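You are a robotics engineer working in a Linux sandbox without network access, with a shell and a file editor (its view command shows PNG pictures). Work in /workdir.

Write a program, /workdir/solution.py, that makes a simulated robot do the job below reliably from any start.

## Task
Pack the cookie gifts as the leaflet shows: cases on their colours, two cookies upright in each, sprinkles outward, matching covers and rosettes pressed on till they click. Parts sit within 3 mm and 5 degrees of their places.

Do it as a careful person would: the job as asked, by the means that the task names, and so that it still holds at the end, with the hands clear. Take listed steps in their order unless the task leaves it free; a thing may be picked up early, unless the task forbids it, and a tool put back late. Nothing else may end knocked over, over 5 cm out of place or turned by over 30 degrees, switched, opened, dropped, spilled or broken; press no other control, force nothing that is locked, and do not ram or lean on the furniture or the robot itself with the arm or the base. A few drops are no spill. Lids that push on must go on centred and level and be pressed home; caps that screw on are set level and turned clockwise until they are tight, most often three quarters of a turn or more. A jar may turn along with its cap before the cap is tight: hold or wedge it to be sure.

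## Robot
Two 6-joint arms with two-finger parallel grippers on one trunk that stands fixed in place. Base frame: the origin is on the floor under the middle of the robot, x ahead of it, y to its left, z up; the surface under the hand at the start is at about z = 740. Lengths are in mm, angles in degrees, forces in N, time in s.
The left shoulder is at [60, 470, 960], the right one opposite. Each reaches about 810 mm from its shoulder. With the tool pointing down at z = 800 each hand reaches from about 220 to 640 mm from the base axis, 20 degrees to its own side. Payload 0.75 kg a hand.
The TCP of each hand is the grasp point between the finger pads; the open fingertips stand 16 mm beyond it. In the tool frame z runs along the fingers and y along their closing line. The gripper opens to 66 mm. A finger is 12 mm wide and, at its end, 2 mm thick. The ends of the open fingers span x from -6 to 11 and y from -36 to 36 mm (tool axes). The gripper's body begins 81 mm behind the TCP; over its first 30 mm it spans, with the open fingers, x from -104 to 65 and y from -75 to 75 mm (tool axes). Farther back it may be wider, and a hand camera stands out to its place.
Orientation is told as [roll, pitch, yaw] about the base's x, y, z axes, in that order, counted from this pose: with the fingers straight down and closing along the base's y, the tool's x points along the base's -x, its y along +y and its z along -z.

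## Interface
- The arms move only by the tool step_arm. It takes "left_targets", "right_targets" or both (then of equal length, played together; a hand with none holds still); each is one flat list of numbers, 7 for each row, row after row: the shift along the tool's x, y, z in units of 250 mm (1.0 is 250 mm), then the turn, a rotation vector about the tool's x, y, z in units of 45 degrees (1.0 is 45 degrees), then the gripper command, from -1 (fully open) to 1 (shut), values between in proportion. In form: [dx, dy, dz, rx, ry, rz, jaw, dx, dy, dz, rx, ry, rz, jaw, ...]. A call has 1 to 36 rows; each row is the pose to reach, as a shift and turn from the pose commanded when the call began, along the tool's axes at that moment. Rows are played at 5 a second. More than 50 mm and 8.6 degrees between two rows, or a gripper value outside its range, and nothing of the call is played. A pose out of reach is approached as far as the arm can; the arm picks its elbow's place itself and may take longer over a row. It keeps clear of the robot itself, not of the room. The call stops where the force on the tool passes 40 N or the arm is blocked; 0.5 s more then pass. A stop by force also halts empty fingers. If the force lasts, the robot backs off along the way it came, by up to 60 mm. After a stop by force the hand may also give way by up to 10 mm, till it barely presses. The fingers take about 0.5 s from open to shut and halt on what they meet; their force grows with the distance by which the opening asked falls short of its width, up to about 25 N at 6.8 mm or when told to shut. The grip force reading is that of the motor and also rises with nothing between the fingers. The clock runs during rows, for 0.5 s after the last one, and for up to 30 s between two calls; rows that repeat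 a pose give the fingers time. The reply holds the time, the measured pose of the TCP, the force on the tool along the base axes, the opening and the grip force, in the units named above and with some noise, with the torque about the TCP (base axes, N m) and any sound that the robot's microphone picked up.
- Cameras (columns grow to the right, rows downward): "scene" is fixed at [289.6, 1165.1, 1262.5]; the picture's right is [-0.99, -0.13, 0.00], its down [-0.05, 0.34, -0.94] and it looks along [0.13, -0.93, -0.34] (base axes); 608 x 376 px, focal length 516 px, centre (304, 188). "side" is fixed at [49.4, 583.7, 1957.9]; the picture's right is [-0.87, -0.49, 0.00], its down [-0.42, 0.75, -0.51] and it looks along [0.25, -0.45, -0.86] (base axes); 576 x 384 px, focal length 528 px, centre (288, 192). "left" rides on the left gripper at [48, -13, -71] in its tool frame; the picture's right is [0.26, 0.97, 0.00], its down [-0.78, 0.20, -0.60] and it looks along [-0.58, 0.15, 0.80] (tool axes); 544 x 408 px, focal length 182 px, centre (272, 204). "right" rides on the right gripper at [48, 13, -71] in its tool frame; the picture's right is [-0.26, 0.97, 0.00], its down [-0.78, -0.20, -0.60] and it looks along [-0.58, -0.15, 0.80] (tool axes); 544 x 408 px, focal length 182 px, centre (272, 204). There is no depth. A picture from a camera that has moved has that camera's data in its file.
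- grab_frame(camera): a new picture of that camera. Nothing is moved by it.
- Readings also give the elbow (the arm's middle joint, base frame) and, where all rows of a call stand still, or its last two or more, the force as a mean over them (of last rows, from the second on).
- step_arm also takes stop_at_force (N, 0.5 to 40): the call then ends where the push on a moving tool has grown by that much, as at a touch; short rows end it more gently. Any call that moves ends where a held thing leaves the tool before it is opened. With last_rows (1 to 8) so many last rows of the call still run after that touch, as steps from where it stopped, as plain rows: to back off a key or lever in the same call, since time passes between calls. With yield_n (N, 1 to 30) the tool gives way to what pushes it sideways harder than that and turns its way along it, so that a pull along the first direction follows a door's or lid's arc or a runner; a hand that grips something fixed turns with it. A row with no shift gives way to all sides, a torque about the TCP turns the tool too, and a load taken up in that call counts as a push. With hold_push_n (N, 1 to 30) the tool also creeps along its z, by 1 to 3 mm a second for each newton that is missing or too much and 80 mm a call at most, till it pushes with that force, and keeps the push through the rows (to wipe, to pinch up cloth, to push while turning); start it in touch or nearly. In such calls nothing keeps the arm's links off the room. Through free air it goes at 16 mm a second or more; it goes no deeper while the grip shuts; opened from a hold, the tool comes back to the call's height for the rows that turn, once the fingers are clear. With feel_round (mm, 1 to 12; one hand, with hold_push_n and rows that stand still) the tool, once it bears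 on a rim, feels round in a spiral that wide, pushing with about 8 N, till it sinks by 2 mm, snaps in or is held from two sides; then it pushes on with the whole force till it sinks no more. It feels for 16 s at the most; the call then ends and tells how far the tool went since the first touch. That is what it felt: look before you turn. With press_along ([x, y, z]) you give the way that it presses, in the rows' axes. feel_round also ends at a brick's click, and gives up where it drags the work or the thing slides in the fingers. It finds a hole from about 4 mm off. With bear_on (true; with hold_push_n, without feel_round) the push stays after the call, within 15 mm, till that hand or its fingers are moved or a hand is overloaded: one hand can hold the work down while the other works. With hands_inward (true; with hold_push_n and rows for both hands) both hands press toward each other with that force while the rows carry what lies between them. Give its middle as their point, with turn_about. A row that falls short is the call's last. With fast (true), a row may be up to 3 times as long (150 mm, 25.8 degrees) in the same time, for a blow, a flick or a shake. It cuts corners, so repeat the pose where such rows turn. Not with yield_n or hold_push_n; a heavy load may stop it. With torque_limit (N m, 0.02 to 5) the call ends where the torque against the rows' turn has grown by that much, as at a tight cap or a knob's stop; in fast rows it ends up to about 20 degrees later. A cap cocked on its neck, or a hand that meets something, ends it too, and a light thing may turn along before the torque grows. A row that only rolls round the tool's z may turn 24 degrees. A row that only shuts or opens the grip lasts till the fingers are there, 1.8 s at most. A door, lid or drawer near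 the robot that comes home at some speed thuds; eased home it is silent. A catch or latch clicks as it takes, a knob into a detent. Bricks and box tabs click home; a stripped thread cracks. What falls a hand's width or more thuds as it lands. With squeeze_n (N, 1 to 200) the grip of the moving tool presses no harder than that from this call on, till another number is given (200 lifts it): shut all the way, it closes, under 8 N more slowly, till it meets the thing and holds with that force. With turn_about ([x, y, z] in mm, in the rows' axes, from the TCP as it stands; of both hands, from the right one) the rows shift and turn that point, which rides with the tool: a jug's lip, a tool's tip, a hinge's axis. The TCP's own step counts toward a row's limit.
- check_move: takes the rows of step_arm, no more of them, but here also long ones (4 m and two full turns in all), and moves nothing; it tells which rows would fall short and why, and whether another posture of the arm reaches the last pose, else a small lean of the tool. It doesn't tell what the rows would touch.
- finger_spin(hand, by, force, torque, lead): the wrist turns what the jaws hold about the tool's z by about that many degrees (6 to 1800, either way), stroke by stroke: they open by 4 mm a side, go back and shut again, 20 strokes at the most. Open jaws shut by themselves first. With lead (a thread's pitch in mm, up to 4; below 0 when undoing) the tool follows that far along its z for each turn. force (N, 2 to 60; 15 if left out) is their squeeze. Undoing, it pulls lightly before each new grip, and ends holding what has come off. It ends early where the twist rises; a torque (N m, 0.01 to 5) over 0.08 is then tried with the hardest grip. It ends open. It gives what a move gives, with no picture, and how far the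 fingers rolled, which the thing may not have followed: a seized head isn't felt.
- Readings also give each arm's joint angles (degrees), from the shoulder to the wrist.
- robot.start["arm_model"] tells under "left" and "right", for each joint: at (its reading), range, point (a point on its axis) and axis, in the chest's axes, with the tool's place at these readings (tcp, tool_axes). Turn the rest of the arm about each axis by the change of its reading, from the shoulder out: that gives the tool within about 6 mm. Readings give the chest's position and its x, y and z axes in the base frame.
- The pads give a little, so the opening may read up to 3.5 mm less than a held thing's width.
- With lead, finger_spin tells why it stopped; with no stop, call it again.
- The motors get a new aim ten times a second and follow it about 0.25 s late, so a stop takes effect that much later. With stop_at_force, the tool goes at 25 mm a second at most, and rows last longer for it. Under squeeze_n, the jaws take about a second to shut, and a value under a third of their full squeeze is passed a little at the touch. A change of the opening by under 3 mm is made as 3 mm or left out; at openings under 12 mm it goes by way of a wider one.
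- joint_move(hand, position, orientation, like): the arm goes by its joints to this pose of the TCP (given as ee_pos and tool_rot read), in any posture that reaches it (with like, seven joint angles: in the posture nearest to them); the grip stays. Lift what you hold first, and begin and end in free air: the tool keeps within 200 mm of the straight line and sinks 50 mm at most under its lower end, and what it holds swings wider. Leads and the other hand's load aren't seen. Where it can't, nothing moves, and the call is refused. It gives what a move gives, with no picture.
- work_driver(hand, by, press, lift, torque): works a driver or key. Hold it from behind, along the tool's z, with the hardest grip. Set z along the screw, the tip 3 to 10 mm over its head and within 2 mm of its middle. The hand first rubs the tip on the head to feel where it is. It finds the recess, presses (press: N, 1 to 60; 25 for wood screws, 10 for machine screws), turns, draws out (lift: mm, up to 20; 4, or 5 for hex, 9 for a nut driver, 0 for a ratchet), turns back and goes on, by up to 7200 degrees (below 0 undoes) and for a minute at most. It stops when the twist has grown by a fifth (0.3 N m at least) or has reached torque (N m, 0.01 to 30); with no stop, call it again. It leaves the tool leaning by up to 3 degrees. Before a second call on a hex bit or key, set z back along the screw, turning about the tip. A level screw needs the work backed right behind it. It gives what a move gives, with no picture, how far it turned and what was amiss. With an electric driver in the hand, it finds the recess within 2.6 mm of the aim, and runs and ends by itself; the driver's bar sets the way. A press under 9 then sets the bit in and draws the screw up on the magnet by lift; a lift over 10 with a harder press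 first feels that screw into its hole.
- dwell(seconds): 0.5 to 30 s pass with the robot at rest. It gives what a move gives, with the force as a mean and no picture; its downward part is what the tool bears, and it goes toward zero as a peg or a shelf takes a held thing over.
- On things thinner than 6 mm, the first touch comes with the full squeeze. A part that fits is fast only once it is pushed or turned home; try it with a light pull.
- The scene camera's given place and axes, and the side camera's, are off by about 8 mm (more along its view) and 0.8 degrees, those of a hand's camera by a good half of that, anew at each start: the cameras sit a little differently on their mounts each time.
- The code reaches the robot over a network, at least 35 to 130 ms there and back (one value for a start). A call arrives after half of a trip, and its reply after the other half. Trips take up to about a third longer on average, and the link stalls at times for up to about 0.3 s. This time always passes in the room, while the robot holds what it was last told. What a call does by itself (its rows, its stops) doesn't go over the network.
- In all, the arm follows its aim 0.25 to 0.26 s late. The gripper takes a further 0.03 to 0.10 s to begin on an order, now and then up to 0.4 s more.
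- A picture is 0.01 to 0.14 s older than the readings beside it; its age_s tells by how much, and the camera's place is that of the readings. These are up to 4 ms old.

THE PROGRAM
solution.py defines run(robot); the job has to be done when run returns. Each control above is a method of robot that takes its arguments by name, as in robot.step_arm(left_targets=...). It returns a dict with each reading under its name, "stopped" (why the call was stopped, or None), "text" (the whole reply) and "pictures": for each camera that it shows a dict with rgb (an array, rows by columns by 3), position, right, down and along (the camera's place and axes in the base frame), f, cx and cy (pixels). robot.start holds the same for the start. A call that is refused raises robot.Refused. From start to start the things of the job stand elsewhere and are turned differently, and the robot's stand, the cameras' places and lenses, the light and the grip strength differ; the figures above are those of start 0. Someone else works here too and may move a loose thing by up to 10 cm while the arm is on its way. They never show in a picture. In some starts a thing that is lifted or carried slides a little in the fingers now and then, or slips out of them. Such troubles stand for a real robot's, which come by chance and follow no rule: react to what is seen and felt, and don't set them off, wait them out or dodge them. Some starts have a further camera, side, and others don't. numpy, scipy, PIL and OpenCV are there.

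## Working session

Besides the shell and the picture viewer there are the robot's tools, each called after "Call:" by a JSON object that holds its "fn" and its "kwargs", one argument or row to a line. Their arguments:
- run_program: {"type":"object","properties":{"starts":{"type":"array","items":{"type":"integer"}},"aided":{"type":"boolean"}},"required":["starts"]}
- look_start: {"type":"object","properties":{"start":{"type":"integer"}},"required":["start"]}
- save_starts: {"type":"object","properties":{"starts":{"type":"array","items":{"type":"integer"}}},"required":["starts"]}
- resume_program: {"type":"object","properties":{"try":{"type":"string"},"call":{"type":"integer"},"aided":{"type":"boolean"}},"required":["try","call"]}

Start 0 reads:
time: 0.0
left_ee_pos: [345.9, 65.3, 960.3]
left_tool_rot: [0.7, 0.5, -0.2]
left_ft_force: [0.1, 0.8, -0.6]
left_moment: [-0.01, 0.05, 0.0]
left_width: 66.0
left_grip_force: 0.1
left_joint angles: [54.8, 29.7, 0.0, 66.3, 0.0, 84.9, 54.5]
left_elbow: [175.9, 306.0, 1190.9]
right_ee_pos: [363.0, -325.0, 1058.2]
right_tool_rot: [-0.3, 0.8, 0.1]
right_ft_force: [1.0, 0.2, 0.7]
right_moment: [0.02, -0.01, 0.0]
right_width: 66.0
right_grip_force: 0.2
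right_joint angles: [25.5, -3.9, 0.0, 95.0, 0.1, 89.9, 25.4]
right_elbow: [95.1, -453.1, 1263.0]
chest position: [-0.0, 0.0, 960.1]
chest axes: [[1.0, 0.0, 0.0], [0.0, 1.0, 0.0], [0.0, 0.0, 1.0]]
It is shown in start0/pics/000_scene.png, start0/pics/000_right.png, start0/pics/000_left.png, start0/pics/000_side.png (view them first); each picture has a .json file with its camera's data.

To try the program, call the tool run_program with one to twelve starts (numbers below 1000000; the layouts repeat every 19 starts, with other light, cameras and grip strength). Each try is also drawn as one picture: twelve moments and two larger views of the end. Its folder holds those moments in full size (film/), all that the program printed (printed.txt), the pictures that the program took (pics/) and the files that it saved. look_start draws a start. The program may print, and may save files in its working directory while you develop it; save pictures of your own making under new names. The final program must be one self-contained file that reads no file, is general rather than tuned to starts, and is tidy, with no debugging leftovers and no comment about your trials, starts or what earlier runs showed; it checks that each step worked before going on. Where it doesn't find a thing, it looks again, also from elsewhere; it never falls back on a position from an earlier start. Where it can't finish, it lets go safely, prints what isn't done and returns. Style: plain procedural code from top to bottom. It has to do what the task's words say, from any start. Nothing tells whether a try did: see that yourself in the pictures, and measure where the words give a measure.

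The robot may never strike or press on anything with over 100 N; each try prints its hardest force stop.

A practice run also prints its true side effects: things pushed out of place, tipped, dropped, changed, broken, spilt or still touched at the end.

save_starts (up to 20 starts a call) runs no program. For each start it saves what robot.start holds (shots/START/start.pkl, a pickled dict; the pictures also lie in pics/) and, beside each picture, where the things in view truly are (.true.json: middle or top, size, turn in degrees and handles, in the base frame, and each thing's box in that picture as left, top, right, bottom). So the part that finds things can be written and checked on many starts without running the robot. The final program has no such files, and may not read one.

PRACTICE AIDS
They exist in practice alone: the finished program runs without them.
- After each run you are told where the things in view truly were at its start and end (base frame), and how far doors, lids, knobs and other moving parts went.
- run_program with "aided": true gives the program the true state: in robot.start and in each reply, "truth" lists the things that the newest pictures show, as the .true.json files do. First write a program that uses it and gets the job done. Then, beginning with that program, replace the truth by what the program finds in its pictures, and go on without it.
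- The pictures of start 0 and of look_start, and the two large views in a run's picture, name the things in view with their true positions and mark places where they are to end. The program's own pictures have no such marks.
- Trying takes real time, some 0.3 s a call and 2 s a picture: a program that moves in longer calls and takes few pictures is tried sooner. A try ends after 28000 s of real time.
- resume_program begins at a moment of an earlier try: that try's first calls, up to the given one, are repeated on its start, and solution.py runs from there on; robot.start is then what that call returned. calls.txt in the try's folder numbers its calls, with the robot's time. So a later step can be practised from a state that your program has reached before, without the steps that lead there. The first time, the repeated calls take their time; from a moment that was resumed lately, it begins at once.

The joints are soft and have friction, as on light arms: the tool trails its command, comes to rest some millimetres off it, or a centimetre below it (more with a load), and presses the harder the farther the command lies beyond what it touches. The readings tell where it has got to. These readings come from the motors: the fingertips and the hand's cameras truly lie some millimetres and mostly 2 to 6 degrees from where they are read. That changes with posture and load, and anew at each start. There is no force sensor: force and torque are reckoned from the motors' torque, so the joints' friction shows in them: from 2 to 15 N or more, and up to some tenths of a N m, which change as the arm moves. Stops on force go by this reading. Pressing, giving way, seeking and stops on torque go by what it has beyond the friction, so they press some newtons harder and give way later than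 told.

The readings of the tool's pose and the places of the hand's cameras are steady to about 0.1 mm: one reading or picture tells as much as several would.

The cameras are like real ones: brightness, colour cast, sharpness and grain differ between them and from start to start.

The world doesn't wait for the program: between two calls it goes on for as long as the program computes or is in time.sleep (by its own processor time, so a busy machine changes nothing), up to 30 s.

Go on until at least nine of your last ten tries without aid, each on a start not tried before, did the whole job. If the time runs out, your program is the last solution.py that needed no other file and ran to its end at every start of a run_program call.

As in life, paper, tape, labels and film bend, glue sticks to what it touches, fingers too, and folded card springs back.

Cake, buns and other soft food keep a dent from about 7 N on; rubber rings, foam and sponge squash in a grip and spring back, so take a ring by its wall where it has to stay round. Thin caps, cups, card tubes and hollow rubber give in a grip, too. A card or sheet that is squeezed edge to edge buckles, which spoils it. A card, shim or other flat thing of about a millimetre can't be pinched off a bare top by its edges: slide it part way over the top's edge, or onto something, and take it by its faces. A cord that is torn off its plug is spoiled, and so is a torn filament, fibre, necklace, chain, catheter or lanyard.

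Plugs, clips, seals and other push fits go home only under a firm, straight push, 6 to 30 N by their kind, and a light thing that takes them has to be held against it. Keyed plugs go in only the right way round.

```bash
cd /workdir; ls -laR . | head -50; cat start0/pics/*.json; nproc; free -g; python3 -V; python3 -c "import cv2, scipy, numpy; print(cv2.__version__, scipy.__version__, numpy.__version__)"
```

```text
.:
total 16
drwxr-xr-x  4 agent agent 4096 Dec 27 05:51 .
drwxr-xr-x 22 root  root  4096 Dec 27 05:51 ..
drwxr-xr-x  2 agent agent 4096 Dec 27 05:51 pics
drwxr-xr-x  3 agent agent 4096 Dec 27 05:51 start0

./pics:
total 8
drwxr-xr-x 2 agent agent 4096 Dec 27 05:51 .
drwxr-xr-x 4 agent agent 4096 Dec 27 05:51 ..

./start0:
total 12
drwxr-xr-x 3 agent agent 4096 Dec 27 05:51 .
drwxr-xr-x 4 agent agent 4096 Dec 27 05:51 ..
drwxr-xr-x 2 agent agent 4096 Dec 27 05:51 pics

./start0/pics:
total 1364
drwxr-xr-x 2 agent agent   4096 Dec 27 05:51 .
drwxr-xr-x 3 agent agent   4096 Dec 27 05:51 ..
-rw-r--r-- 1 agent agent    192 Jan  1  1970 000_left.json
-rw-r--r-- 1 agent agent 348538 Jan  1  1970 000_left.png
-rw-r--r-- 1 agent agent    198 Jan  1  1970 000_right.json
-rw-r--r-- 1 agent agent 286908 Jan  1  1970 000_right.png
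-rw-r--r-- 1 agent agent    198 Jan  1  1970 000_scene.json
-rw-r--r-- 1 agent agent 350448 Jan  1  1970 000_scene.png
-rw-r--r-- 1 agent agent    196 Jan  1  1970 000_side.json
-rw-r--r-- 1 agent agent 373960 Jan  1  1970 000_side.png
{"position": [298.8, 50.9, 1031.0], "right": [-0.2519, 0.9676, 0.0143], "down": [0.7821, 0.1949, 0.592], "along": [0.57, 0.1603, -0.8059], "f": 182.5, "cx": 272.0, "cy": 204.0, "age_s": 0.097}{"position": [315.1, -311.3, 1130.0], "right": [0.2536, 0.9673, -0.0088], "down": [0.7844, -0.2003, 0.587], "along": [0.5661, -0.1558, -0.8096], "f": 182.5, "cx": 272.0, "cy": 204.0, "age_s": 0.111}{"position": [289.6, 1165.1, 1262.5], "right": [-0.9911, -0.1334, 0.0], "down": [-0.0453, 0.3363, -0.9407], "along": [0.1255, -0.9323, -0.3393], "f": 516.5, "cx": 304.0, "cy": 188.0, "age_s": 0.079}{"position": [49.4, 583.7, 1957.9], "right": [-0.8693, -0.4943, 0.0], "down": [-0.4243, 0.7461, -0.5132], "along": [0.2537, -0.4461, -0.8583], "f": 527.5, "cx": 288.0, "cy": 192.0, "age_s": 0.104}2
               total        used        free      shared  buff/cache   available
Mem:               3           0           3           0           0           3
Swap:              0           0           0
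Python 3.13.15
4.12.0 1.16.1 2.3.5
```

View /workdir/start0/pics/000_scene.png

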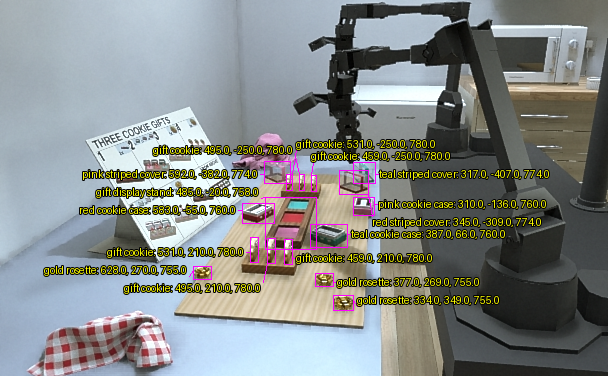

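View /workdir/start0/pics/000_right.png

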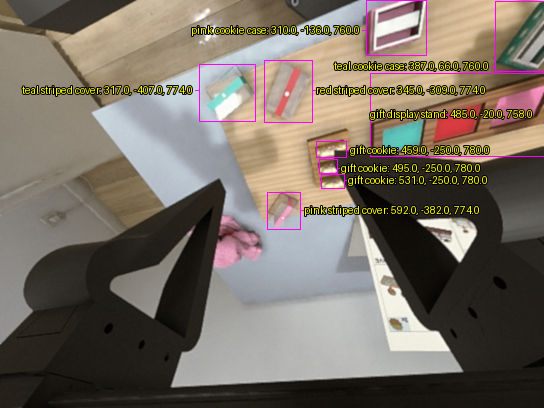

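View /workdir/start0/pics/000_left.png

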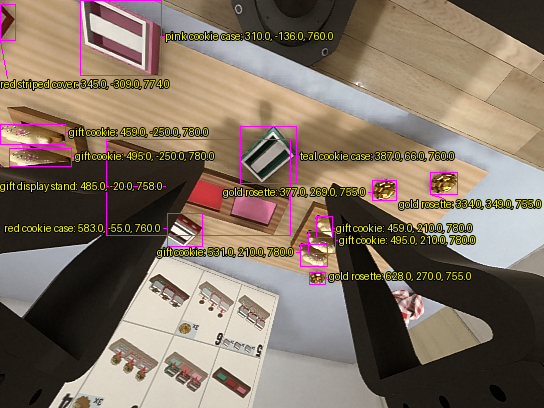

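View /workdir/start0/pics/000_side.png

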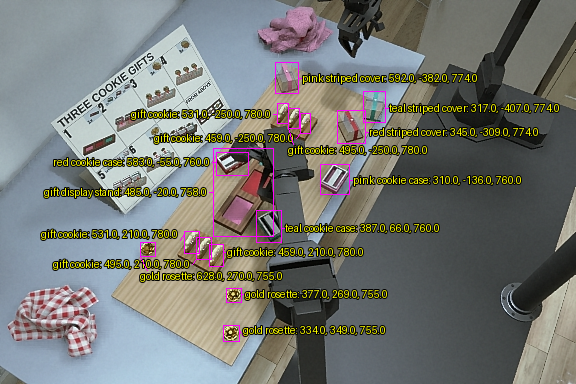

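Call:
{"fn": "save_starts", "kwargs": {
  "starts": [0,1,2,3,4,5,6,7,8,9,10,11,12,13,14,15,16,17,18]
}}

```text
shots/0: start.pkl, pics/000_scene.true.json, pics/000_right.true.json, pics/000_left.true.json, pics/000_side.true.json
shots/1: start.pkl, pics/000_scene.true.json, pics/000_right.true.json, pics/000_left.true.json, pics/000_side.true.json
shots/2: start.pkl, pics/000_scene.true.json, pics/000_right.true.json, pics/000_left.true.json, pics/000_side.true.json
shots/3: start.pkl, pics/000_scene.true.json, pics/000_right.true.json, pics/000_left.true.json, pics/000_side.true.json
shots/4: start.pkl, pics/000_scene.true.json, pics/000_right.true.json, pics/000_left.true.json, pics/000_side.true.json
shots/5: start.pkl, pics/000_scene.true.json, pics/000_right.true.json, pics/000_left.true.json, pics/000_side.true.json
shots/6: start.pkl, pics/000_scene.true.json, pics/000_right.true.json, pics/000_left.true.json, pics/000_side.true.json
shots/7: start.pkl, pics/000_scene.true.json, pics/000_right.true.json, pics/000_left.true.json, pics/000_side.true.json
shots/8: start.pkl, pics/000_scene.true.json, pics/000_right.true.json, pics/000_left.true.json, pics/000_side.true.json
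shots/9: start.pkl, pics/000_scene.true.json, pics/000_right.true.json, pics/000_left.true.json, pics/000_side.true.json
shots/10: start.pkl, pics/000_scene.true.json, pics/000_right.true.json, pics/000_left.true.json, pics/000_side.true.json
shots/11: start.pkl, pics/000_scene.true.json, pics/000_right.true.json, pics/000_left.true.json, pics/000_side.true.json
shots/12: start.pkl, pics/000_scene.true.json, pics/000_right.true.json, pics/000_left.true.json, pics/000_side.true.json
shots/13: start.pkl, pics/000_scene.true.json, pics/000_right.true.json, pics/000_left.true.json, pics/000_side.true.json
shots/14: start.pkl, pics/000_scene.true.json, pics/000_right.true.json, pics/000_left.true.json, pics/000_side.true.json
shots/15: start.pkl, pics/000_scene.true.json, pics/000_right.true.json, pics/000_left.true.json, pics/000_side.true.json
shots/16: start.pkl, pics/000_scene.true.json, pics/000_right.true.json, pics/000_left.true.json, pics/000_side.true.json
shots/17: start.pkl, pics/000_scene.true.json, pics/000_right.true.json, pics/000_left.true.json, pics/000_side.true.json
shots/18: start.pkl, pics/000_scene.true.json, pics/000_right.true.json, pics/000_left.true.json, pics/000_side.true.json
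```

```bash
cd /workdir; ls -R shots/0 shots/5; cat shots/0/pics/000_side.true.json; python3 -c "
import pickle
s=pickle.load(open('shots/0/start.pkl','rb'))
for k,v in s.items():
    if k=='pictures':
        for c,p in v.items(): print(c,{a:(b if a!='rgb' else b.shape) for a,b in p.items()})
    else: print(k,':',v)
"
```

```text
shots/0:
pics
start.pkl

shots/0/pics:
000_left.json
000_left.png
000_left.true.json
000_right.json
000_right.png
000_right.true.json
000_scene.json
000_scene.png
000_scene.true.json
000_side.json
000_side.png
000_side.true.json

shots/5:
pics
start.pkl

shots/5/pics:
000_left.json
000_left.png
000_left.true.json
000_right.json
000_right.png
000_right.true.json
000_scene.json
000_scene.png
000_scene.true.json
000_side.json
000_side.png
000_side.true.json
{"time_s": 0.0, "things": [{"name": "gift display stand", "centre": [485.0, -20.0, 758.0], "size": [290.0, 84.0, 20.0], "yaw": -90.0, "tilt": 0, "foot_top_z": [748.0, 768.0], "box": [213, 148, 273, 236]}, {"name": "pink cookie case", "centre": [310.0, -136.0, 760.0], "size": [71.0, 51.0, 24.0], "yaw": 87.0, "tilt": 0, "foot_top_z": [748.0, 772.0], "box": [320, 164, 349, 194]}, {"name": "gift cookie", "centre": [459.0, 210.0, 780.0], "size": [54.0, 54.0, 8.0], "yaw": -90.0, "tilt": 90, "foot_top_z": [753.0, 807.0], "box": [209, 244, 223, 266]}, {"name": "gift cookie", "centre": [459.0, -250.0, 780.0], "size": [54.0, 54.0, 8.0], "yaw": -90.0, "tilt": 90, "foot_top_z": [753.0, 807.0], "box": [300, 113, 310, 133]}, {"name": "red cookie case", "centre": [583.0, -55.0, 760.0], "size": [71.0, 51.0, 24.0], "yaw": -116.0, "tilt": 0, "foot_top_z": [748.0, 772.0], "box": [216, 152, 248, 175]}, {"name": "gift cookie", "centre": [495.0, 210.0, 780.0], "size": [54.0, 54.0, 8.0], "yaw": -90.0, "tilt": 90,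 "foot_top_z": [753.0, 807.0], "box": [196, 237, 211, 259]}, {"name": "gift cookie", "centre": [495.0, -250.0, 780.0], "size": [54.0, 54.0, 8.0], "yaw": -90.0, "tilt": 90, "foot_top_z": [753.0, 807.0], "box": [288, 108, 299, 128]}, {"name": "teal cookie case", "centre": [387.0, 66.0, 760.0], "size": [71.0, 51.0, 24.0], "yaw": -29.0, "tilt": 0, "foot_top_z": [748.0, 772.0], "box": [256, 210, 281, 242]}, {"name": "gift cookie", "centre": [531.0, 210.0, 780.0], "size": [54.0, 54.0, 8.0], "yaw": -90.0, "tilt": 90, "foot_top_z": [753.0, 807.0], "box": [184, 231, 199, 253]}, {"name": "gift cookie", "centre": [531.0, -250.0, 780.0], "size": [54.0, 54.0, 8.0], "yaw": -90.0, "tilt": 90, "foot_top_z": [753.0, 807.0], "box": [277, 103, 288, 123]}, {"name": "pink striped cover", "centre": [592.0, -382.0, 774.0], "size": [71.0, 51.0, 52.0], "yaw": -45.0, "tilt": 0, "foot_top_z": [748.0, 800.0], "box": [275, 62, 298, 93]}, {"name": "gold rosette", "centre": [628.0, 270.0, 755.0], "size": [34.0, 34.0, 15.0], "yaw": -71.0, "tilt": 0, "foot_top_z": [748.0, 763.0], "box": [140, 242, 155, 256]}, {"name": "red striped cover", "centre": [345.0, -309.0, 774.0], "size": [71.0, 51.0, 52.0], "yaw": -42.0, "tilt": 0, "foot_top_z": [748.0, 800.0], "box": [337, 110, 365, 143]}, {"name": "gold rosette", "centre": [334.0, 349.0, 755.0], "size": [34.0, 34.0, 15.0], "yaw": 25.0, "tilt": 0, "foot_top_z": [748.0, 763.0], "box": [223, 325, 239, 341]}, {"name": "teal striped cover", "centre": [317.0, -407.0, 774.0], "size": [71.0, 51.0, 52.0], "yaw": -73.0, "tilt": 0, "foot_top_z": [748.0, 800.0], "box": [363, 91, 385, 122]}, {"name": "gold rosette", "centre": [377.0, 269.0, 755.0], "size": [34.0, 34.0, 15.0], "yaw": 8.0, "tilt": 0, "foot_top_z": [748.0, 763.0], "box": [226, 288, 241, 302]}]}stopped : None
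text : time: 0.0
left_ee_pos: [345.9, 65.3, 960.3]
left_tool_rot: [0.7, 0.5, -0.2]
left_ft_force: [0.1, 0.8, -0.6]
left_moment: [-0.01, 0.05, 0.0]
left_width: 66.0
left_grip_force: 0.1
left_joint angles: [54.8, 29.7, 0.0, 66.3, 0.0, 84.9, 54.5]
left_elbow: [175.9, 306.0, 1190.9]
right_ee_pos: [363.0, -325.0, 1058.2]
right_tool_rot: [-0.3, 0.8, 0.1]
right_ft_force: [1.0, 0.2, 0.7]
right_moment: [0.02, -0.01, 0.0]
right_width: 66.0
right_grip_force: 0.2
right_joint angles: [25.5, -3.9, 0.0, 95.0, 0.1, 89.9, 25.4]
right_elbow: [95.1, -453.1, 1263.0]
chest position: [-0.0, 0.0, 960.1]
chest axes: [[1.0, 0.0, 0.0], [0.0, 1.0, 0.0], [0.0, 0.0, 1.0]]
time : 0.0
left_ee_pos : [345.9, 65.3, 960.3]
left_tool_rot : [0.7, 0.5, -0.2]
left_ft_force : [0.1, 0.8, -0.6]
left_moment : [-0.01, 0.05, 0.0]
left_width : 66.0
left_grip_force : 0.1
left_joint angles : [54.8, 29.7, 0.0, 66.3, 0.0, 84.9, 54.5]
left_elbow : [175.9, 306.0, 1190.9]
right_ee_pos : [363.0, -325.0, 1058.2]
right_tool_rot : [-0.3, 0.8, 0.1]
right_ft_force : [1.0, 0.2, 0.7]
right_moment : [0.02, -0.01, 0.0]
right_width : 66.0
right_grip_force : 0.2
right_joint angles : [25.5, -3.9, 0.0, 95.0, 0.1, 89.9, 25.4]
right_elbow : [95.1, -453.1, 1263.0]
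chest position : [-0.0, 0.0, 960.1]
chest axes : [[1.0, 0.0, 0.0], [0.0, 1.0, 0.0], [0.0, 0.0, 1.0]]
scene {'position': array([ 289.6, 1165.1, 1262.5]), 'right': array([-0.9911, -0.1334,  0.    ]), 'down': array([-0.0453,  0.3363, -0.9407]), 'along': array([ 0.1255, -0.9323, -0.3393]), 'f': 516.5, 'cx': 304.0, 'cy': 188.0, 'age_s': 0.079, 'rgb': (376, 608, 3)}
right {'position': array([ 315.1, -311.3, 1130. ]), 'right': array([ 0.2536,  0.9673, -0.0088]), 'down': array([ 0.7844, -0.2003,  0.587 ]), 'along': array([ 0.5661, -0.1558, -0.8096]), 'f': 182.5, 'cx': 272.0, 'cy': 204.0, 'age_s': 0.111, 'rgb': (408, 544, 3)}
left {'position': array([ 298.8,   50.9, 1031. ]), 'right': array([-0.2519,  0.9676,  0.0143]), 'down': array([0.7821, 0.1949, 0.592 ]), 'along': array([ 0.57  ,  0.1603, -0.8059]), 'f': 182.5, 'cx': 272.0, 'cy': 204.0, 'age_s': 0.097, 'rgb': (408, 544, 3)}
side {'position': array([  49.4,  583.7, 1957.9]), 'right': array([-0.8693, -0.4943,  0.    ]), 'down': array([-0.4243,  0.7461, -0.5132]), 'along': array([ 0.2537, -0.4461, -0.8583]), 'f': 527.5, 'cx': 288.0, 'cy': 192.0, 'age_s': 0.104, 'rgb': (384, 576, 3)}
arm_model : {'left': {'at': [54.76, 29.66, 0.0, 66.31, 0.02, 84.94, 54.5], 'range': [[-175.0, 175.0], [-104.0, 70.0], [0.0, 0.0], [2.0, 178.0], [-175.0, 175.0], [-105.0, 126.0], [-175.0, 175.0]], 'point': [[60.0, 470.0, -48.1], [60.0, 470.0, 0.0], [60.0, 470.0, 0.0], [175.5, 306.5, 231.2], [290.3, 144.0, 210.4], [347.7, 62.8, 200.0], [346.7, 64.1, 95.3]], 'axis': [[0.0, 0.0, -1.0], [0.8168, 0.577, 0.0], [0.0, 0.0, 0.0], [0.8168, 0.577, 0.0], [-0.5738, 0.8123, 0.104], [0.8168, 0.577, -0.0004], [0.0095, -0.0128, 0.9999]], 'slides': [False, False, False, False, False, False, False], 'tcp': [345.8, 65.3, 0.3], 'tool_axes': [[-1.0, 0.0037, 0.0087], [0.0038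, 0.9999, 0.0128], [-0.0087, 0.0128, -0.9999]]}, 'right': {'at': [25.54, -3.95, 0.0, 94.96, 0.09, 89.85, 25.35], 'range': [[-175.0, 175.0], [-104.0, 70.0], [0.0, 0.0], [2.0, 178.0], [-175.0, 175.0], [-105.0, 126.0], [-175.0, 175.0]], 'point': [[60.0, -470.0, -48.0], [60.0, -470.0, 0.0], [60.0, -470.0, 0.0], [95.0, -453.3, 303.4], [275.4, -367.1, 299.9], [365.6, -324.0, 298.1], [364.1, -324.5, 193.4]], 'axis': [[0.0, 0.0, 1.0], [-0.4311, 0.9023, 0.0], [0.0, 0.0, 0.0], [-0.4311, 0.9023, 0.0], [0.9021, 0.4311, -0.0177], [-0.4311, 0.9023, 0.0015], [-0.0142, -0.0051, -0.9999]], 'slides': [False, False, False, False, False, False, False], 'tcp': [362.8, -325.0, 98.4], 'tool_axes': [[-0.9999, -0.0024, 0.0135], [-0.0025, 1.0, -0.0051], [-0.0134, -0.0051, -0.9999]]}}
```

```bash
cd /workdir; mkdir -p tmp; cat > tmp/lay.py <<'E'
import json,glob,pickle
import numpy as np
for s in range(19):
    th={}
    for f in glob.glob(f'shots/{s}/pics/*.true.json'):
        for t in json.load(open(f))['things']:
            th[(t['name'],tuple(t['centre']))]=t
    st=pickle.load(open(f'shots/{s}/start.pkl','rb'))
    print('== start',s,list(st['pictures']),st['left_ee_pos'],st['right_ee_pos'],st['chest position'],[ (c,p['f'],p['rgb'].shape) for c,p in st['pictures'].items()], st['pictures']['scene']['position'])
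    for k in sorted(th):
        t=th[k]; print('   ',t['name'],t['centre'],t['size'],t['yaw'],t['tilt'],{a:b for a,b in t.items() if a not in ('name','centre','size','yaw','tilt','box','foot_top_z')} or '')
E
python3 tmp/lay.py | head -150
```

```text
== start 0 ['scene', 'right', 'left', 'side'] [345.9, 65.3, 960.3] [363.0, -325.0, 1058.2] [-0.0, 0.0, 960.1] [('scene', 516.5, (376, 608, 3)), ('right', 182.5, (408, 544, 3)), ('left', 182.5, (408, 544, 3)), ('side', 527.5, (384, 576, 3))] [ 289.6 1165.1 1262.5]
    gift cookie [459.0, -250.0, 780.0] [54.0, 54.0, 8.0] -90.0 90 
    gift cookie [459.0, 210.0, 780.0] [54.0, 54.0, 8.0] -90.0 90 
    gift cookie [495.0, -250.0, 780.0] [54.0, 54.0, 8.0] -90.0 90 
    gift cookie [495.0, 210.0, 780.0] [54.0, 54.0, 8.0] -90.0 90 
    gift cookie [531.0, -250.0, 780.0] [54.0, 54.0, 8.0] -90.0 90 
    gift cookie [531.0, 210.0, 780.0] [54.0, 54.0, 8.0] -90.0 90 
    gift display stand [485.0, -20.0, 758.0] [290.0, 84.0, 20.0] -90.0 0 
    gold rosette [334.0, 349.0, 755.0] [34.0, 34.0, 15.0] 25.0 0 
    gold rosette [377.0, 269.0, 755.0] [34.0, 34.0, 15.0] 8.0 0 
    gold rosette [628.0, 270.0, 755.0] [34.0, 34.0, 15.0] -71.0 0 
    pink cookie case [310.0, -136.0, 760.0] [71.0, 51.0, 24.0] 87.0 0 
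    pink striped cover [592.0, -382.0, 774.0] [71.0, 51.0, 52.0] -45.0 0 
    red cookie case [583.0, -55.0, 760.0] [71.0, 51.0, 24.0] -116.0 0 
    red striped cover [345.0, -309.0, 774.0] [71.0, 51.0, 52.0] -42.0 0 
    teal cookie case [387.0, 66.0, 760.0] [71.0, 51.0, 24.0] -29.0 0 
    teal striped cover [317.0, -407.0, 774.0] [71.0, 51.0, 52.0] -73.0 0 
== start 1 ['scene', 'right', 'left', 'side'] [387.2, 154.3, 961.5] [363.4, -204.9, 997.1] [-0.0, 0.1, 960.0] [('scene', 516.5, (376, 608, 3)), ('right', 182.5, (408, 544, 3)), ('left', 182.5, (408, 544, 3)), ('side', 419.0, (384, 576, 3))] [ 152.5 -802.8 1133.3]
    gift cookie [459.0, -150.0, 780.0] [54.0, 54.0, 8.0] -90.0 90 
    gift cookie [459.0, 310.0, 780.0] [54.0, 54.0, 8.0] -90.0 90 
    gift cookie [495.0, -150.0, 780.0] [54.0, 54.0, 8.0] -90.0 90 
    gift cookie [495.0, 310.0, 780.0] [54.0, 54.0, 8.0] -90.0 90 
    gift cookie [531.0, -150.0, 780.0] [54.0, 54.0, 8.0] -90.0 90 
    gift cookie [531.0, 310.0, 780.0] [54.0, 54.0, 8.0] -90.0 90 
    gift display stand [544.0, 103.0, 758.0] [290.0, 84.0, 20.0] 114.0 0 
    gold rosette [348.0, 350.0, 755.0] [34.0, 34.0, 15.0] -16.0 0 
    gold rosette [626.0, 346.0, 755.0] [34.0, 34.0, 15.0] 20.0 0 
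    gold rosette [646.0, 468.0, 752.0] [34.0, 34.0, 15.0] -41.0 18 
    pink cookie case [307.0, -10.0, 760.0] [71.0, 51.0, 24.0] 78.0 0 
    pink striped cover [448.0, -349.0, 774.0] [71.0, 51.0, 52.0] 90.0 0 
    red cookie case [356.0, 209.0, 760.0] [71.0, 51.0, 24.0] -170.0 0 
    red striped cover [603.0, -236.0, 774.0] [71.0, 51.0, 52.0] -16.0 0 
    teal cookie case [379.0, 107.0, 760.0] [71.0, 51.0, 24.0] 125.0 0 
    teal striped cover [322.0, -337.0, 774.0] [71.0, 51.0, 52.0] 40.0 0 
== start 2 ['scene', 'right', 'left', 'side'] [350.2, 34.5, 959.4] [390.1, -325.6, 983.7] [0.0, 0.0, 960.0] [('scene', 516.5, (376, 608, 3)), ('right', 182.5, (408, 544, 3)), ('left', 182.5, (408, 544, 3)), ('side', 438.1, (384, 576, 3))] [  153.  -1317.7  1390.4]
    gift cookie [453.0, 137.0, 780.0] [54.0, 54.0, 8.0] -89.0 90 
    gift cookie [460.0, -323.0, 780.0] [54.0, 54.0, 8.0] -89.0 90 
    gift cookie [489.0, 138.0, 780.0] [54.0, 54.0, 8.0] -89.0 90 
    gift cookie [496.0, -322.0, 780.0] [54.0, 54.0, 8.0] -89.0 90 
    gift cookie [525.0, 138.0, 780.0] [54.0, 54.0, 8.0] -89.0 90 
    gift cookie [532.0, -322.0, 780.0] [54.0, 54.0, 8.0] -89.0 90 
    gift display stand [482.0, -92.0, 758.0] [290.0, 84.0, 20.0] -89.0 0 
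    gold rosette [299.0, 292.0, 755.0] [34.0, 34.0, 15.0] 21.0 0 
    gold rosette [495.0, 233.0, 755.0] [34.0, 34.0, 15.0] 5.0 0 
    gold rosette [507.0, 296.0, 755.0] [34.0, 34.0, 15.0] 96.0 0 
    pink cookie case [316.0, -189.0, 760.0] [71.0, 51.0, 24.0] -121.0 0 
    pink striped cover [486.0, -549.0, 771.0] [71.0, 51.0, 52.0] 87.0 8 
    red cookie case [581.0, -12.0, 760.0] [71.0, 51.0, 24.0] -91.0 0 
    red striped cover [656.0, -437.0, 772.0] [71.0, 51.0, 52.0] -170.0 9 
    teal cookie case [330.0, -83.0, 760.0] [71.0, 51.0, 24.0] 104.0 0 
    teal striped cover [344.0, -413.0, 774.0] [71.0, 51.0, 52.0] 62.0 0 
== start 3 ['scene', 'right', 'left', 'side'] [349.0, 44.6, 959.4] [412.3, -434.1, 1032.5] [-0.1, 0.2, 960.1] [('scene', 485.0, (376, 608, 3)), ('right', 182.5, (408, 544, 3)), ('left', 182.5, (408, 544, 3)), ('side', 519.3, (384, 576, 3))] [  55.8 -922.5 1209.4]
    gift cookie [459.0, -300.0, 780.0] [54.0, 54.0, 8.0] -90.0 90 
    gift cookie [459.0, 160.0, 780.0] [54.0, 54.0, 8.0] -90.0 90 
    gift cookie [495.0, -300.0, 780.0] [54.0, 54.0, 8.0] -90.0 90 
    gift cookie [495.0, 160.0, 780.0] [54.0, 54.0, 8.0] -90.0 90 
    gift cookie [531.0, -300.0, 780.0] [54.0, 54.0, 8.0] -90.0 90 
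    gift cookie [531.0, 160.0, 780.0] [54.0, 54.0, 8.0] -90.0 90 
    gift display stand [485.0, -70.0, 758.0] [290.0, 84.0, 20.0] -90.0 0 
    gold rosette [324.0, 238.0, 755.0] [34.0, 34.0, 15.0] 112.0 0 
    gold rosette [612.0, 265.0, 755.0] [34.0, 34.0, 15.0] -2.0 0 
    gold rosette [682.0, 210.0, 747.0] [34.0, 34.0, 15.0] -115.0 0 
    pink cookie case [342.0, -288.0, 760.0] [71.0, 51.0, 24.0] -97.0 0 
    pink striped cover [425.0, -535.0, 770.0] [71.0, 51.0, 52.0] -95.0 7 
    red cookie case [595.0, -21.0, 760.0] [71.0, 51.0, 24.0] -31.0 0 
    red striped cover [648.0, -362.0, 772.0] [71.0, 51.0, 52.0] -117.0 10 
    teal cookie case [322.0, 154.0, 760.0] [71.0, 51.0, 24.0] 51.0 0 
    teal striped cover [329.0, -439.0, 774.0] [71.0, 51.0, 52.0] 81.0 0 
== start 4 ['scene', 'right', 'left', 'side'] [264.4, 116.7, 1083.9] [399.9, -230.1, 1024.1] [-0.0, -0.0, 960.1] [('scene', 495.6, (376, 608, 3)), ('right', 182.5, (408, 544, 3)), ('left', 182.5, (408, 544, 3)), ('side', 527.5, (384, 576, 3))] [ 255.5  930.1 1098.2]
    gift cookie [459.0, -150.0, 780.0] [54.0, 54.0, 8.0] -90.0 90 
    gift cookie [459.0, 310.0, 780.0] [54.0, 54.0, 8.0] -90.0 90 
    gift cookie [495.0, -150.0, 780.0] [54.0, 54.0, 8.0] -90.0 90 
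    gift cookie [495.0, 310.0, 780.0] [54.0, 54.0, 8.0] -90.0 90 
    gift cookie [531.0, -150.0, 780.0] [54.0, 54.0, 8.0] -90.0 90 
    gift cookie [531.0, 310.0, 780.0] [54.0, 54.0, 8.0] -90.0 90 
    gift display stand [533.0, 63.0, 758.0] [290.0, 84.0, 20.0] 83.0 0 
    gold rosette [297.0, 346.0, 755.0] [34.0, 34.0, 15.0] -1.0 0 
    gold rosette [444.0, 432.0, 755.0] [34.0, 34.0, 15.0] -164.0 0 
    gold rosette [630.0, 444.0, 755.0] [34.0, 34.0, 15.0] -159.0 0 
    pink cookie case [335.0, -3.0, 760.0] [71.0, 51.0, 24.0] 89.0 0 
    pink striped cover [322.0, -342.0, 774.0] [71.0, 51.0, 52.0] 88.0 0 
    red cookie case [384.0, 261.0, 760.0] [71.0, 51.0, 24.0] 132.0 0 
    red striped cover [665.0, -307.0, 771.0] [71.0, 51.0, 52.0] 120.0 7 
    teal cookie case [388.0, 127.0, 760.0] [71.0, 51.0, 24.0] 34.0 0 
    teal striped cover [386.0, -246.0, 774.0] [71.0, 51.0, 52.0] 113.0 0 
== start 5 ['scene', 'right', 'left', 'side'] [342.0, 84.7, 981.5] [415.5, -333.6, 1010.0] [-0.2, 0.1, 959.9] [('scene', 516.5, (376, 608, 3)), ('right', 182.5, (408, 544, 3)), ('left', 182.5, (408, 544, 3)), ('side', 392.7, (384, 576, 3))] [  17.1 -878.5 1065.6]
    gift cookie [459.0, -250.0, 780.0] [54.0, 54.0, 8.0] -90.0 90 
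    gift cookie [459.0, 210.0, 780.0] [54.0, 54.0, 8.0] -90.0 90 
    gift cookie [495.0, -250.0, 780.0] [54.0, 54.0, 8.0] -90.0 90 
    gift cookie [495.0, 210.0, 780.0] [54.0, 54.0, 8.0] -90.0 90 
    gift cookie [531.0, -250.0, 780.0] [54.0, 54.0, 8.0] -90.0 90 
    gift cookie [531.0, 210.0, 780.0] [54.0, 54.0, 8.0] -90.0 90 
    gift display stand [485.0, -20.0, 758.0] [290.0, 84.0, 20.0] -90.0 0 
    gold rosette [484.0, 310.0, 755.0] [34.0, 34.0, 15.0] -113.0 0 
    gold rosette [631.0, 325.0, 755.0] [34.0, 34.0, 15.0] 133.0 0 
    gold rosette [645.0, 262.0, 752.0] [34.0, 34.0, 15.0] -161.0 19 
    pink cookie case [582.0, -57.0, 760.0] [71.0, 51.0, 24.0] -13.0 0 
    pink striped cover [473.0, -476.0, 770.0] [71.0, 51.0, 52.0] 179.0 10 
    red cookie case [349.0, 219.0, 760.0] [71.0, 51.0, 24.0] 129.0 0 
    red striped cover [667.0, -284.0, 770.0] [71.0, 51.0, 52.0] -80.0 10 
    teal cookie case [387.0, -47.0, 760.0] [71.0, 51.0, 24.0] 38.0 0 
    teal striped cover [306.0, -362.0, 774.0] [71.0, 51.0, 52.0] 97.0 0 
== start 6 ['scene', 'right', 'left', 'side'] [284.7, 45.5, 1043.8] [430.1, -269.1, 1012.8] [0.2, -0.1, 960.0] [('scene', 516.5, (376, 608, 3)), ('right', 182.5, (408, 544, 3)), ('left', 182.5, (408, 544, 3)), ('side', 388.2, (384, 576, 3))] [  134.2 -1274.2  1246. ]
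    gift cookie [460.0, 208.0, 780.0] [54.0, 54.0, 8.0] -89.0 90 
    gift cookie [470.0, -252.0, 780.0] [54.0, 54.0, 8.0] -89.0 90 
    gift cookie [496.0, 208.0, 780.0] [54.0, 54.0, 8.0] -89.0 90 
    gift cookie [506.0, -252.0, 780.0] [54.0, 54.0, 8.0] -89.0 90 
    gift cookie [532.0, 209.0, 780.0] [54.0, 54.0, 8.0] -89.0 90 
    gift cookie [542.0, -251.0, 780.0] [54.0, 54.0, 8.0] -89.0 90 
    gift display stand [491.0, -22.0, 758.0] [290.0, 84.0, 20.0] -89.0 0 
    gold rosette [352.0, 318.0, 755.0] [34.0, 34.0, 15.0] 29.0 0 
    gold rosette [609.0, 249.0, 755.0] [34.0, 34.0, 15.0] -157.0 0 
    gold rosette [626.0, 337.0, 755.0] [34.0, 34.0, 15.0] -45.0 0 
    pink cookie case [351.0, -278.0, 760.0] [71.0, 51.0, 24.0] 77.0 0 
    pink striped cover [379.0, -374.0, 774.0] [71.0, 51.0, 52.0] -82.0 0 
    red cookie case [333.0, 218.0, 760.0] [71.0, 51.0, 24.0] 43.0 0 
    red striped cover [627.0, -295.0, 774.0] [71.0, 51.0, 52.0] 154.0 0 
    teal cookie case [594.0, 76.0, 760.0] [71.0, 51.0, 24.0] 69.0 0 
    teal striped cover [349.0, -479.0, 770.0] [71.0, 51.0, 52.0] 174.0 10 
== start 7 ['scene', 'right', 'left', 'side'] [327.4, 132.5, 1012.5] [332.5, -116.4, 987.4] [-0.1, -0.1, 960.1] [('scene', 516.5, (376, 608, 3)), ('right', 182.5, (408, 544, 3)), ('left', 182.5, (408, 544, 3)), ('side', 393.8, (384, 576, 3))] [  78.3 1178.8 1340.7]
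    gift cookie [454.0, -145.0, 780.0] [54.0, 54.0, 8.0] -91.0 90 
    gift cookie [463.0, 315.0, 780.0] [54.0, 54.0, 8.0] -91.0 90 
    gift cookie [490.0, -145.0, 780.0] [54.0, 54.0, 8.0] -91.0 90 
    gift cookie [499.0, 314.0, 780.0] [54.0, 54.0, 8.0] -91.0 90 
    gift cookie [526.0, -146.0, 780.0] [54.0, 54.0, 8.0] -91.0 90 
    gift cookie [535.0, 314.0, 780.0] [54.0, 54.0, 8.0] -91.0 90 
    gift display stand [485.0, 85.0, 758.0] [290.0, 84.0, 20.0] -91.0 0 
    gold rosette [373.0, 451.0, 755.0] [34.0, 34.0, 15.0] 46.0 0 
    gold rosette [385.0, 345.0, 755.0] [34.0, 34.0, 15.0] -153.0 0 
    gold rosette [582.0, 430.0, 755.0] [34.0, 34.0, 15.0] -55.0 0 
    pink cookie case [323.0, -157.0, 760.0] [71.0, 51.0, 24.0] -103.0 0 
    pink striped cover [469.0, -342.0, 774.0] [71.0, 51.0, 52.0] -92.0 0 
    red cookie case [318.0, 248.0, 760.0] [71.0, 51.0, 24.0] 63.0 0 
    red striped cover [618.0, -265.0, 774.0] [71.0, 51.0, 52.0] -102.0 0 
    teal cookie case [349.0, 97.0, 760.0] [71.0, 51.0, 24.0] 60.0 0 
    teal striped cover [328.0, -314.0, 774.0] [71.0, 51.0, 52.0] 94.0 0 
== start 8 ['scene', 'right', 'left', 'side'] [349.4, 42.9, 1016.2] [326.7, -260.7, 1048.0] [-0.0, 0.0, 960.1] [('scene', 465.2, (376, 608, 3)), ('right', 182.5, (408, 544, 3)), ('left', 182.5, (408, 544, 3)), ('side', 447.3, (384, 576, 3))] [ 329.3  809.3 1088.8]
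    gift cookie [455.0, -252.0, 780.0] [54.0, 54.0, 8.0] -91.0 90 
    gift cookie [460.0, 208.0, 780.0] [54.0, 54.0, 8.0] -91.0 90 
    gift cookie [491.0, -252.0, 780.0] [54.0, 54.0, 8.0] -91.0 90 
    gift cookie [496.0, 208.0, 780.0] [54.0, 54.0, 8.0] -91.0 90 
    gift cookie [527.0, -252.0, 780.0] [54.0, 54.0, 8.0] -91.0 90 
    gift cookie [532.0, 208.0, 780.0] [54.0, 54.0, 8.0] -91.0 90 
    gift display stand [483.0, -22.0, 758.0] [290.0, 84.0, 20.0] -91.0 0 
    gold rosette [327.0, 312.0, 755.0] [34.0, 34.0, 15.0] 22.0 0 
    gold rosette [549.0, 299.0, 755.0] [34.0, 34.0, 15.0] -161.0 0 
    gold rosette [619.0, 266.0, 755.0] [34.0, 34.0, 15.0] 121.0 0 
    pink cookie case [318.0, -219.0, 760.0] [71.0, 51.0, 24.0] -134.0 0 
    pink striped cover [462.0, -448.0, 774.0] [71.0, 51.0, 52.0] 104.0 0 
    red cookie case [345.0, 141.0, 760.0] [71.0, 51.0, 24.0] 96.0 0 Traceback (most recent call last):
  File "/workdir/tmp/lay.py", line 11, in <module>
    t=th[k]; print('   ',t['name'],t['centre'],t['size'],t['yaw'],t['tilt'],{a:b for a,b in t.items() if a not in ('name','centre','size','yaw','tilt','box','foot_top_z')} or '')
             ~~~~~^^^^^^^^^^^^^^^^^^^^^^^^^^^^^^^^^^^^^^^^^^^^^^^^^^^^^^^^^^^^^^^^^^^^^^^^^^^^^^^^^^^^^^^^^^^^^^^^^^^^^^^^^^^^^^^^^^^^^^^^^^^^^^^^^^^^^^^^^^^^^^^^^^^^^^^^^^^^^^^^
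BrokenPipeError: [Errno 32] Broken pipe
```

```bash
cd /workdir; python3 -c "
from PIL import Image
im=Image.open('shots/0/pics/000_scene.png'); im.crop((80,90,400,340)).resize((1280,1000),Image.LANCZOS).save('tmp/a.png')
im=Image.open('shots/0/pics/000_side.png'); im.crop((40,10,400,370)).resize((1260,1260),Image.LANCZOS).save('tmp/b.png')
im=Image.open('shots/0/pics/000_left.png'); im.resize((1360,1020),Image.LANCZOS).save('tmp/c.png')
"
```

```text
(no output)
```

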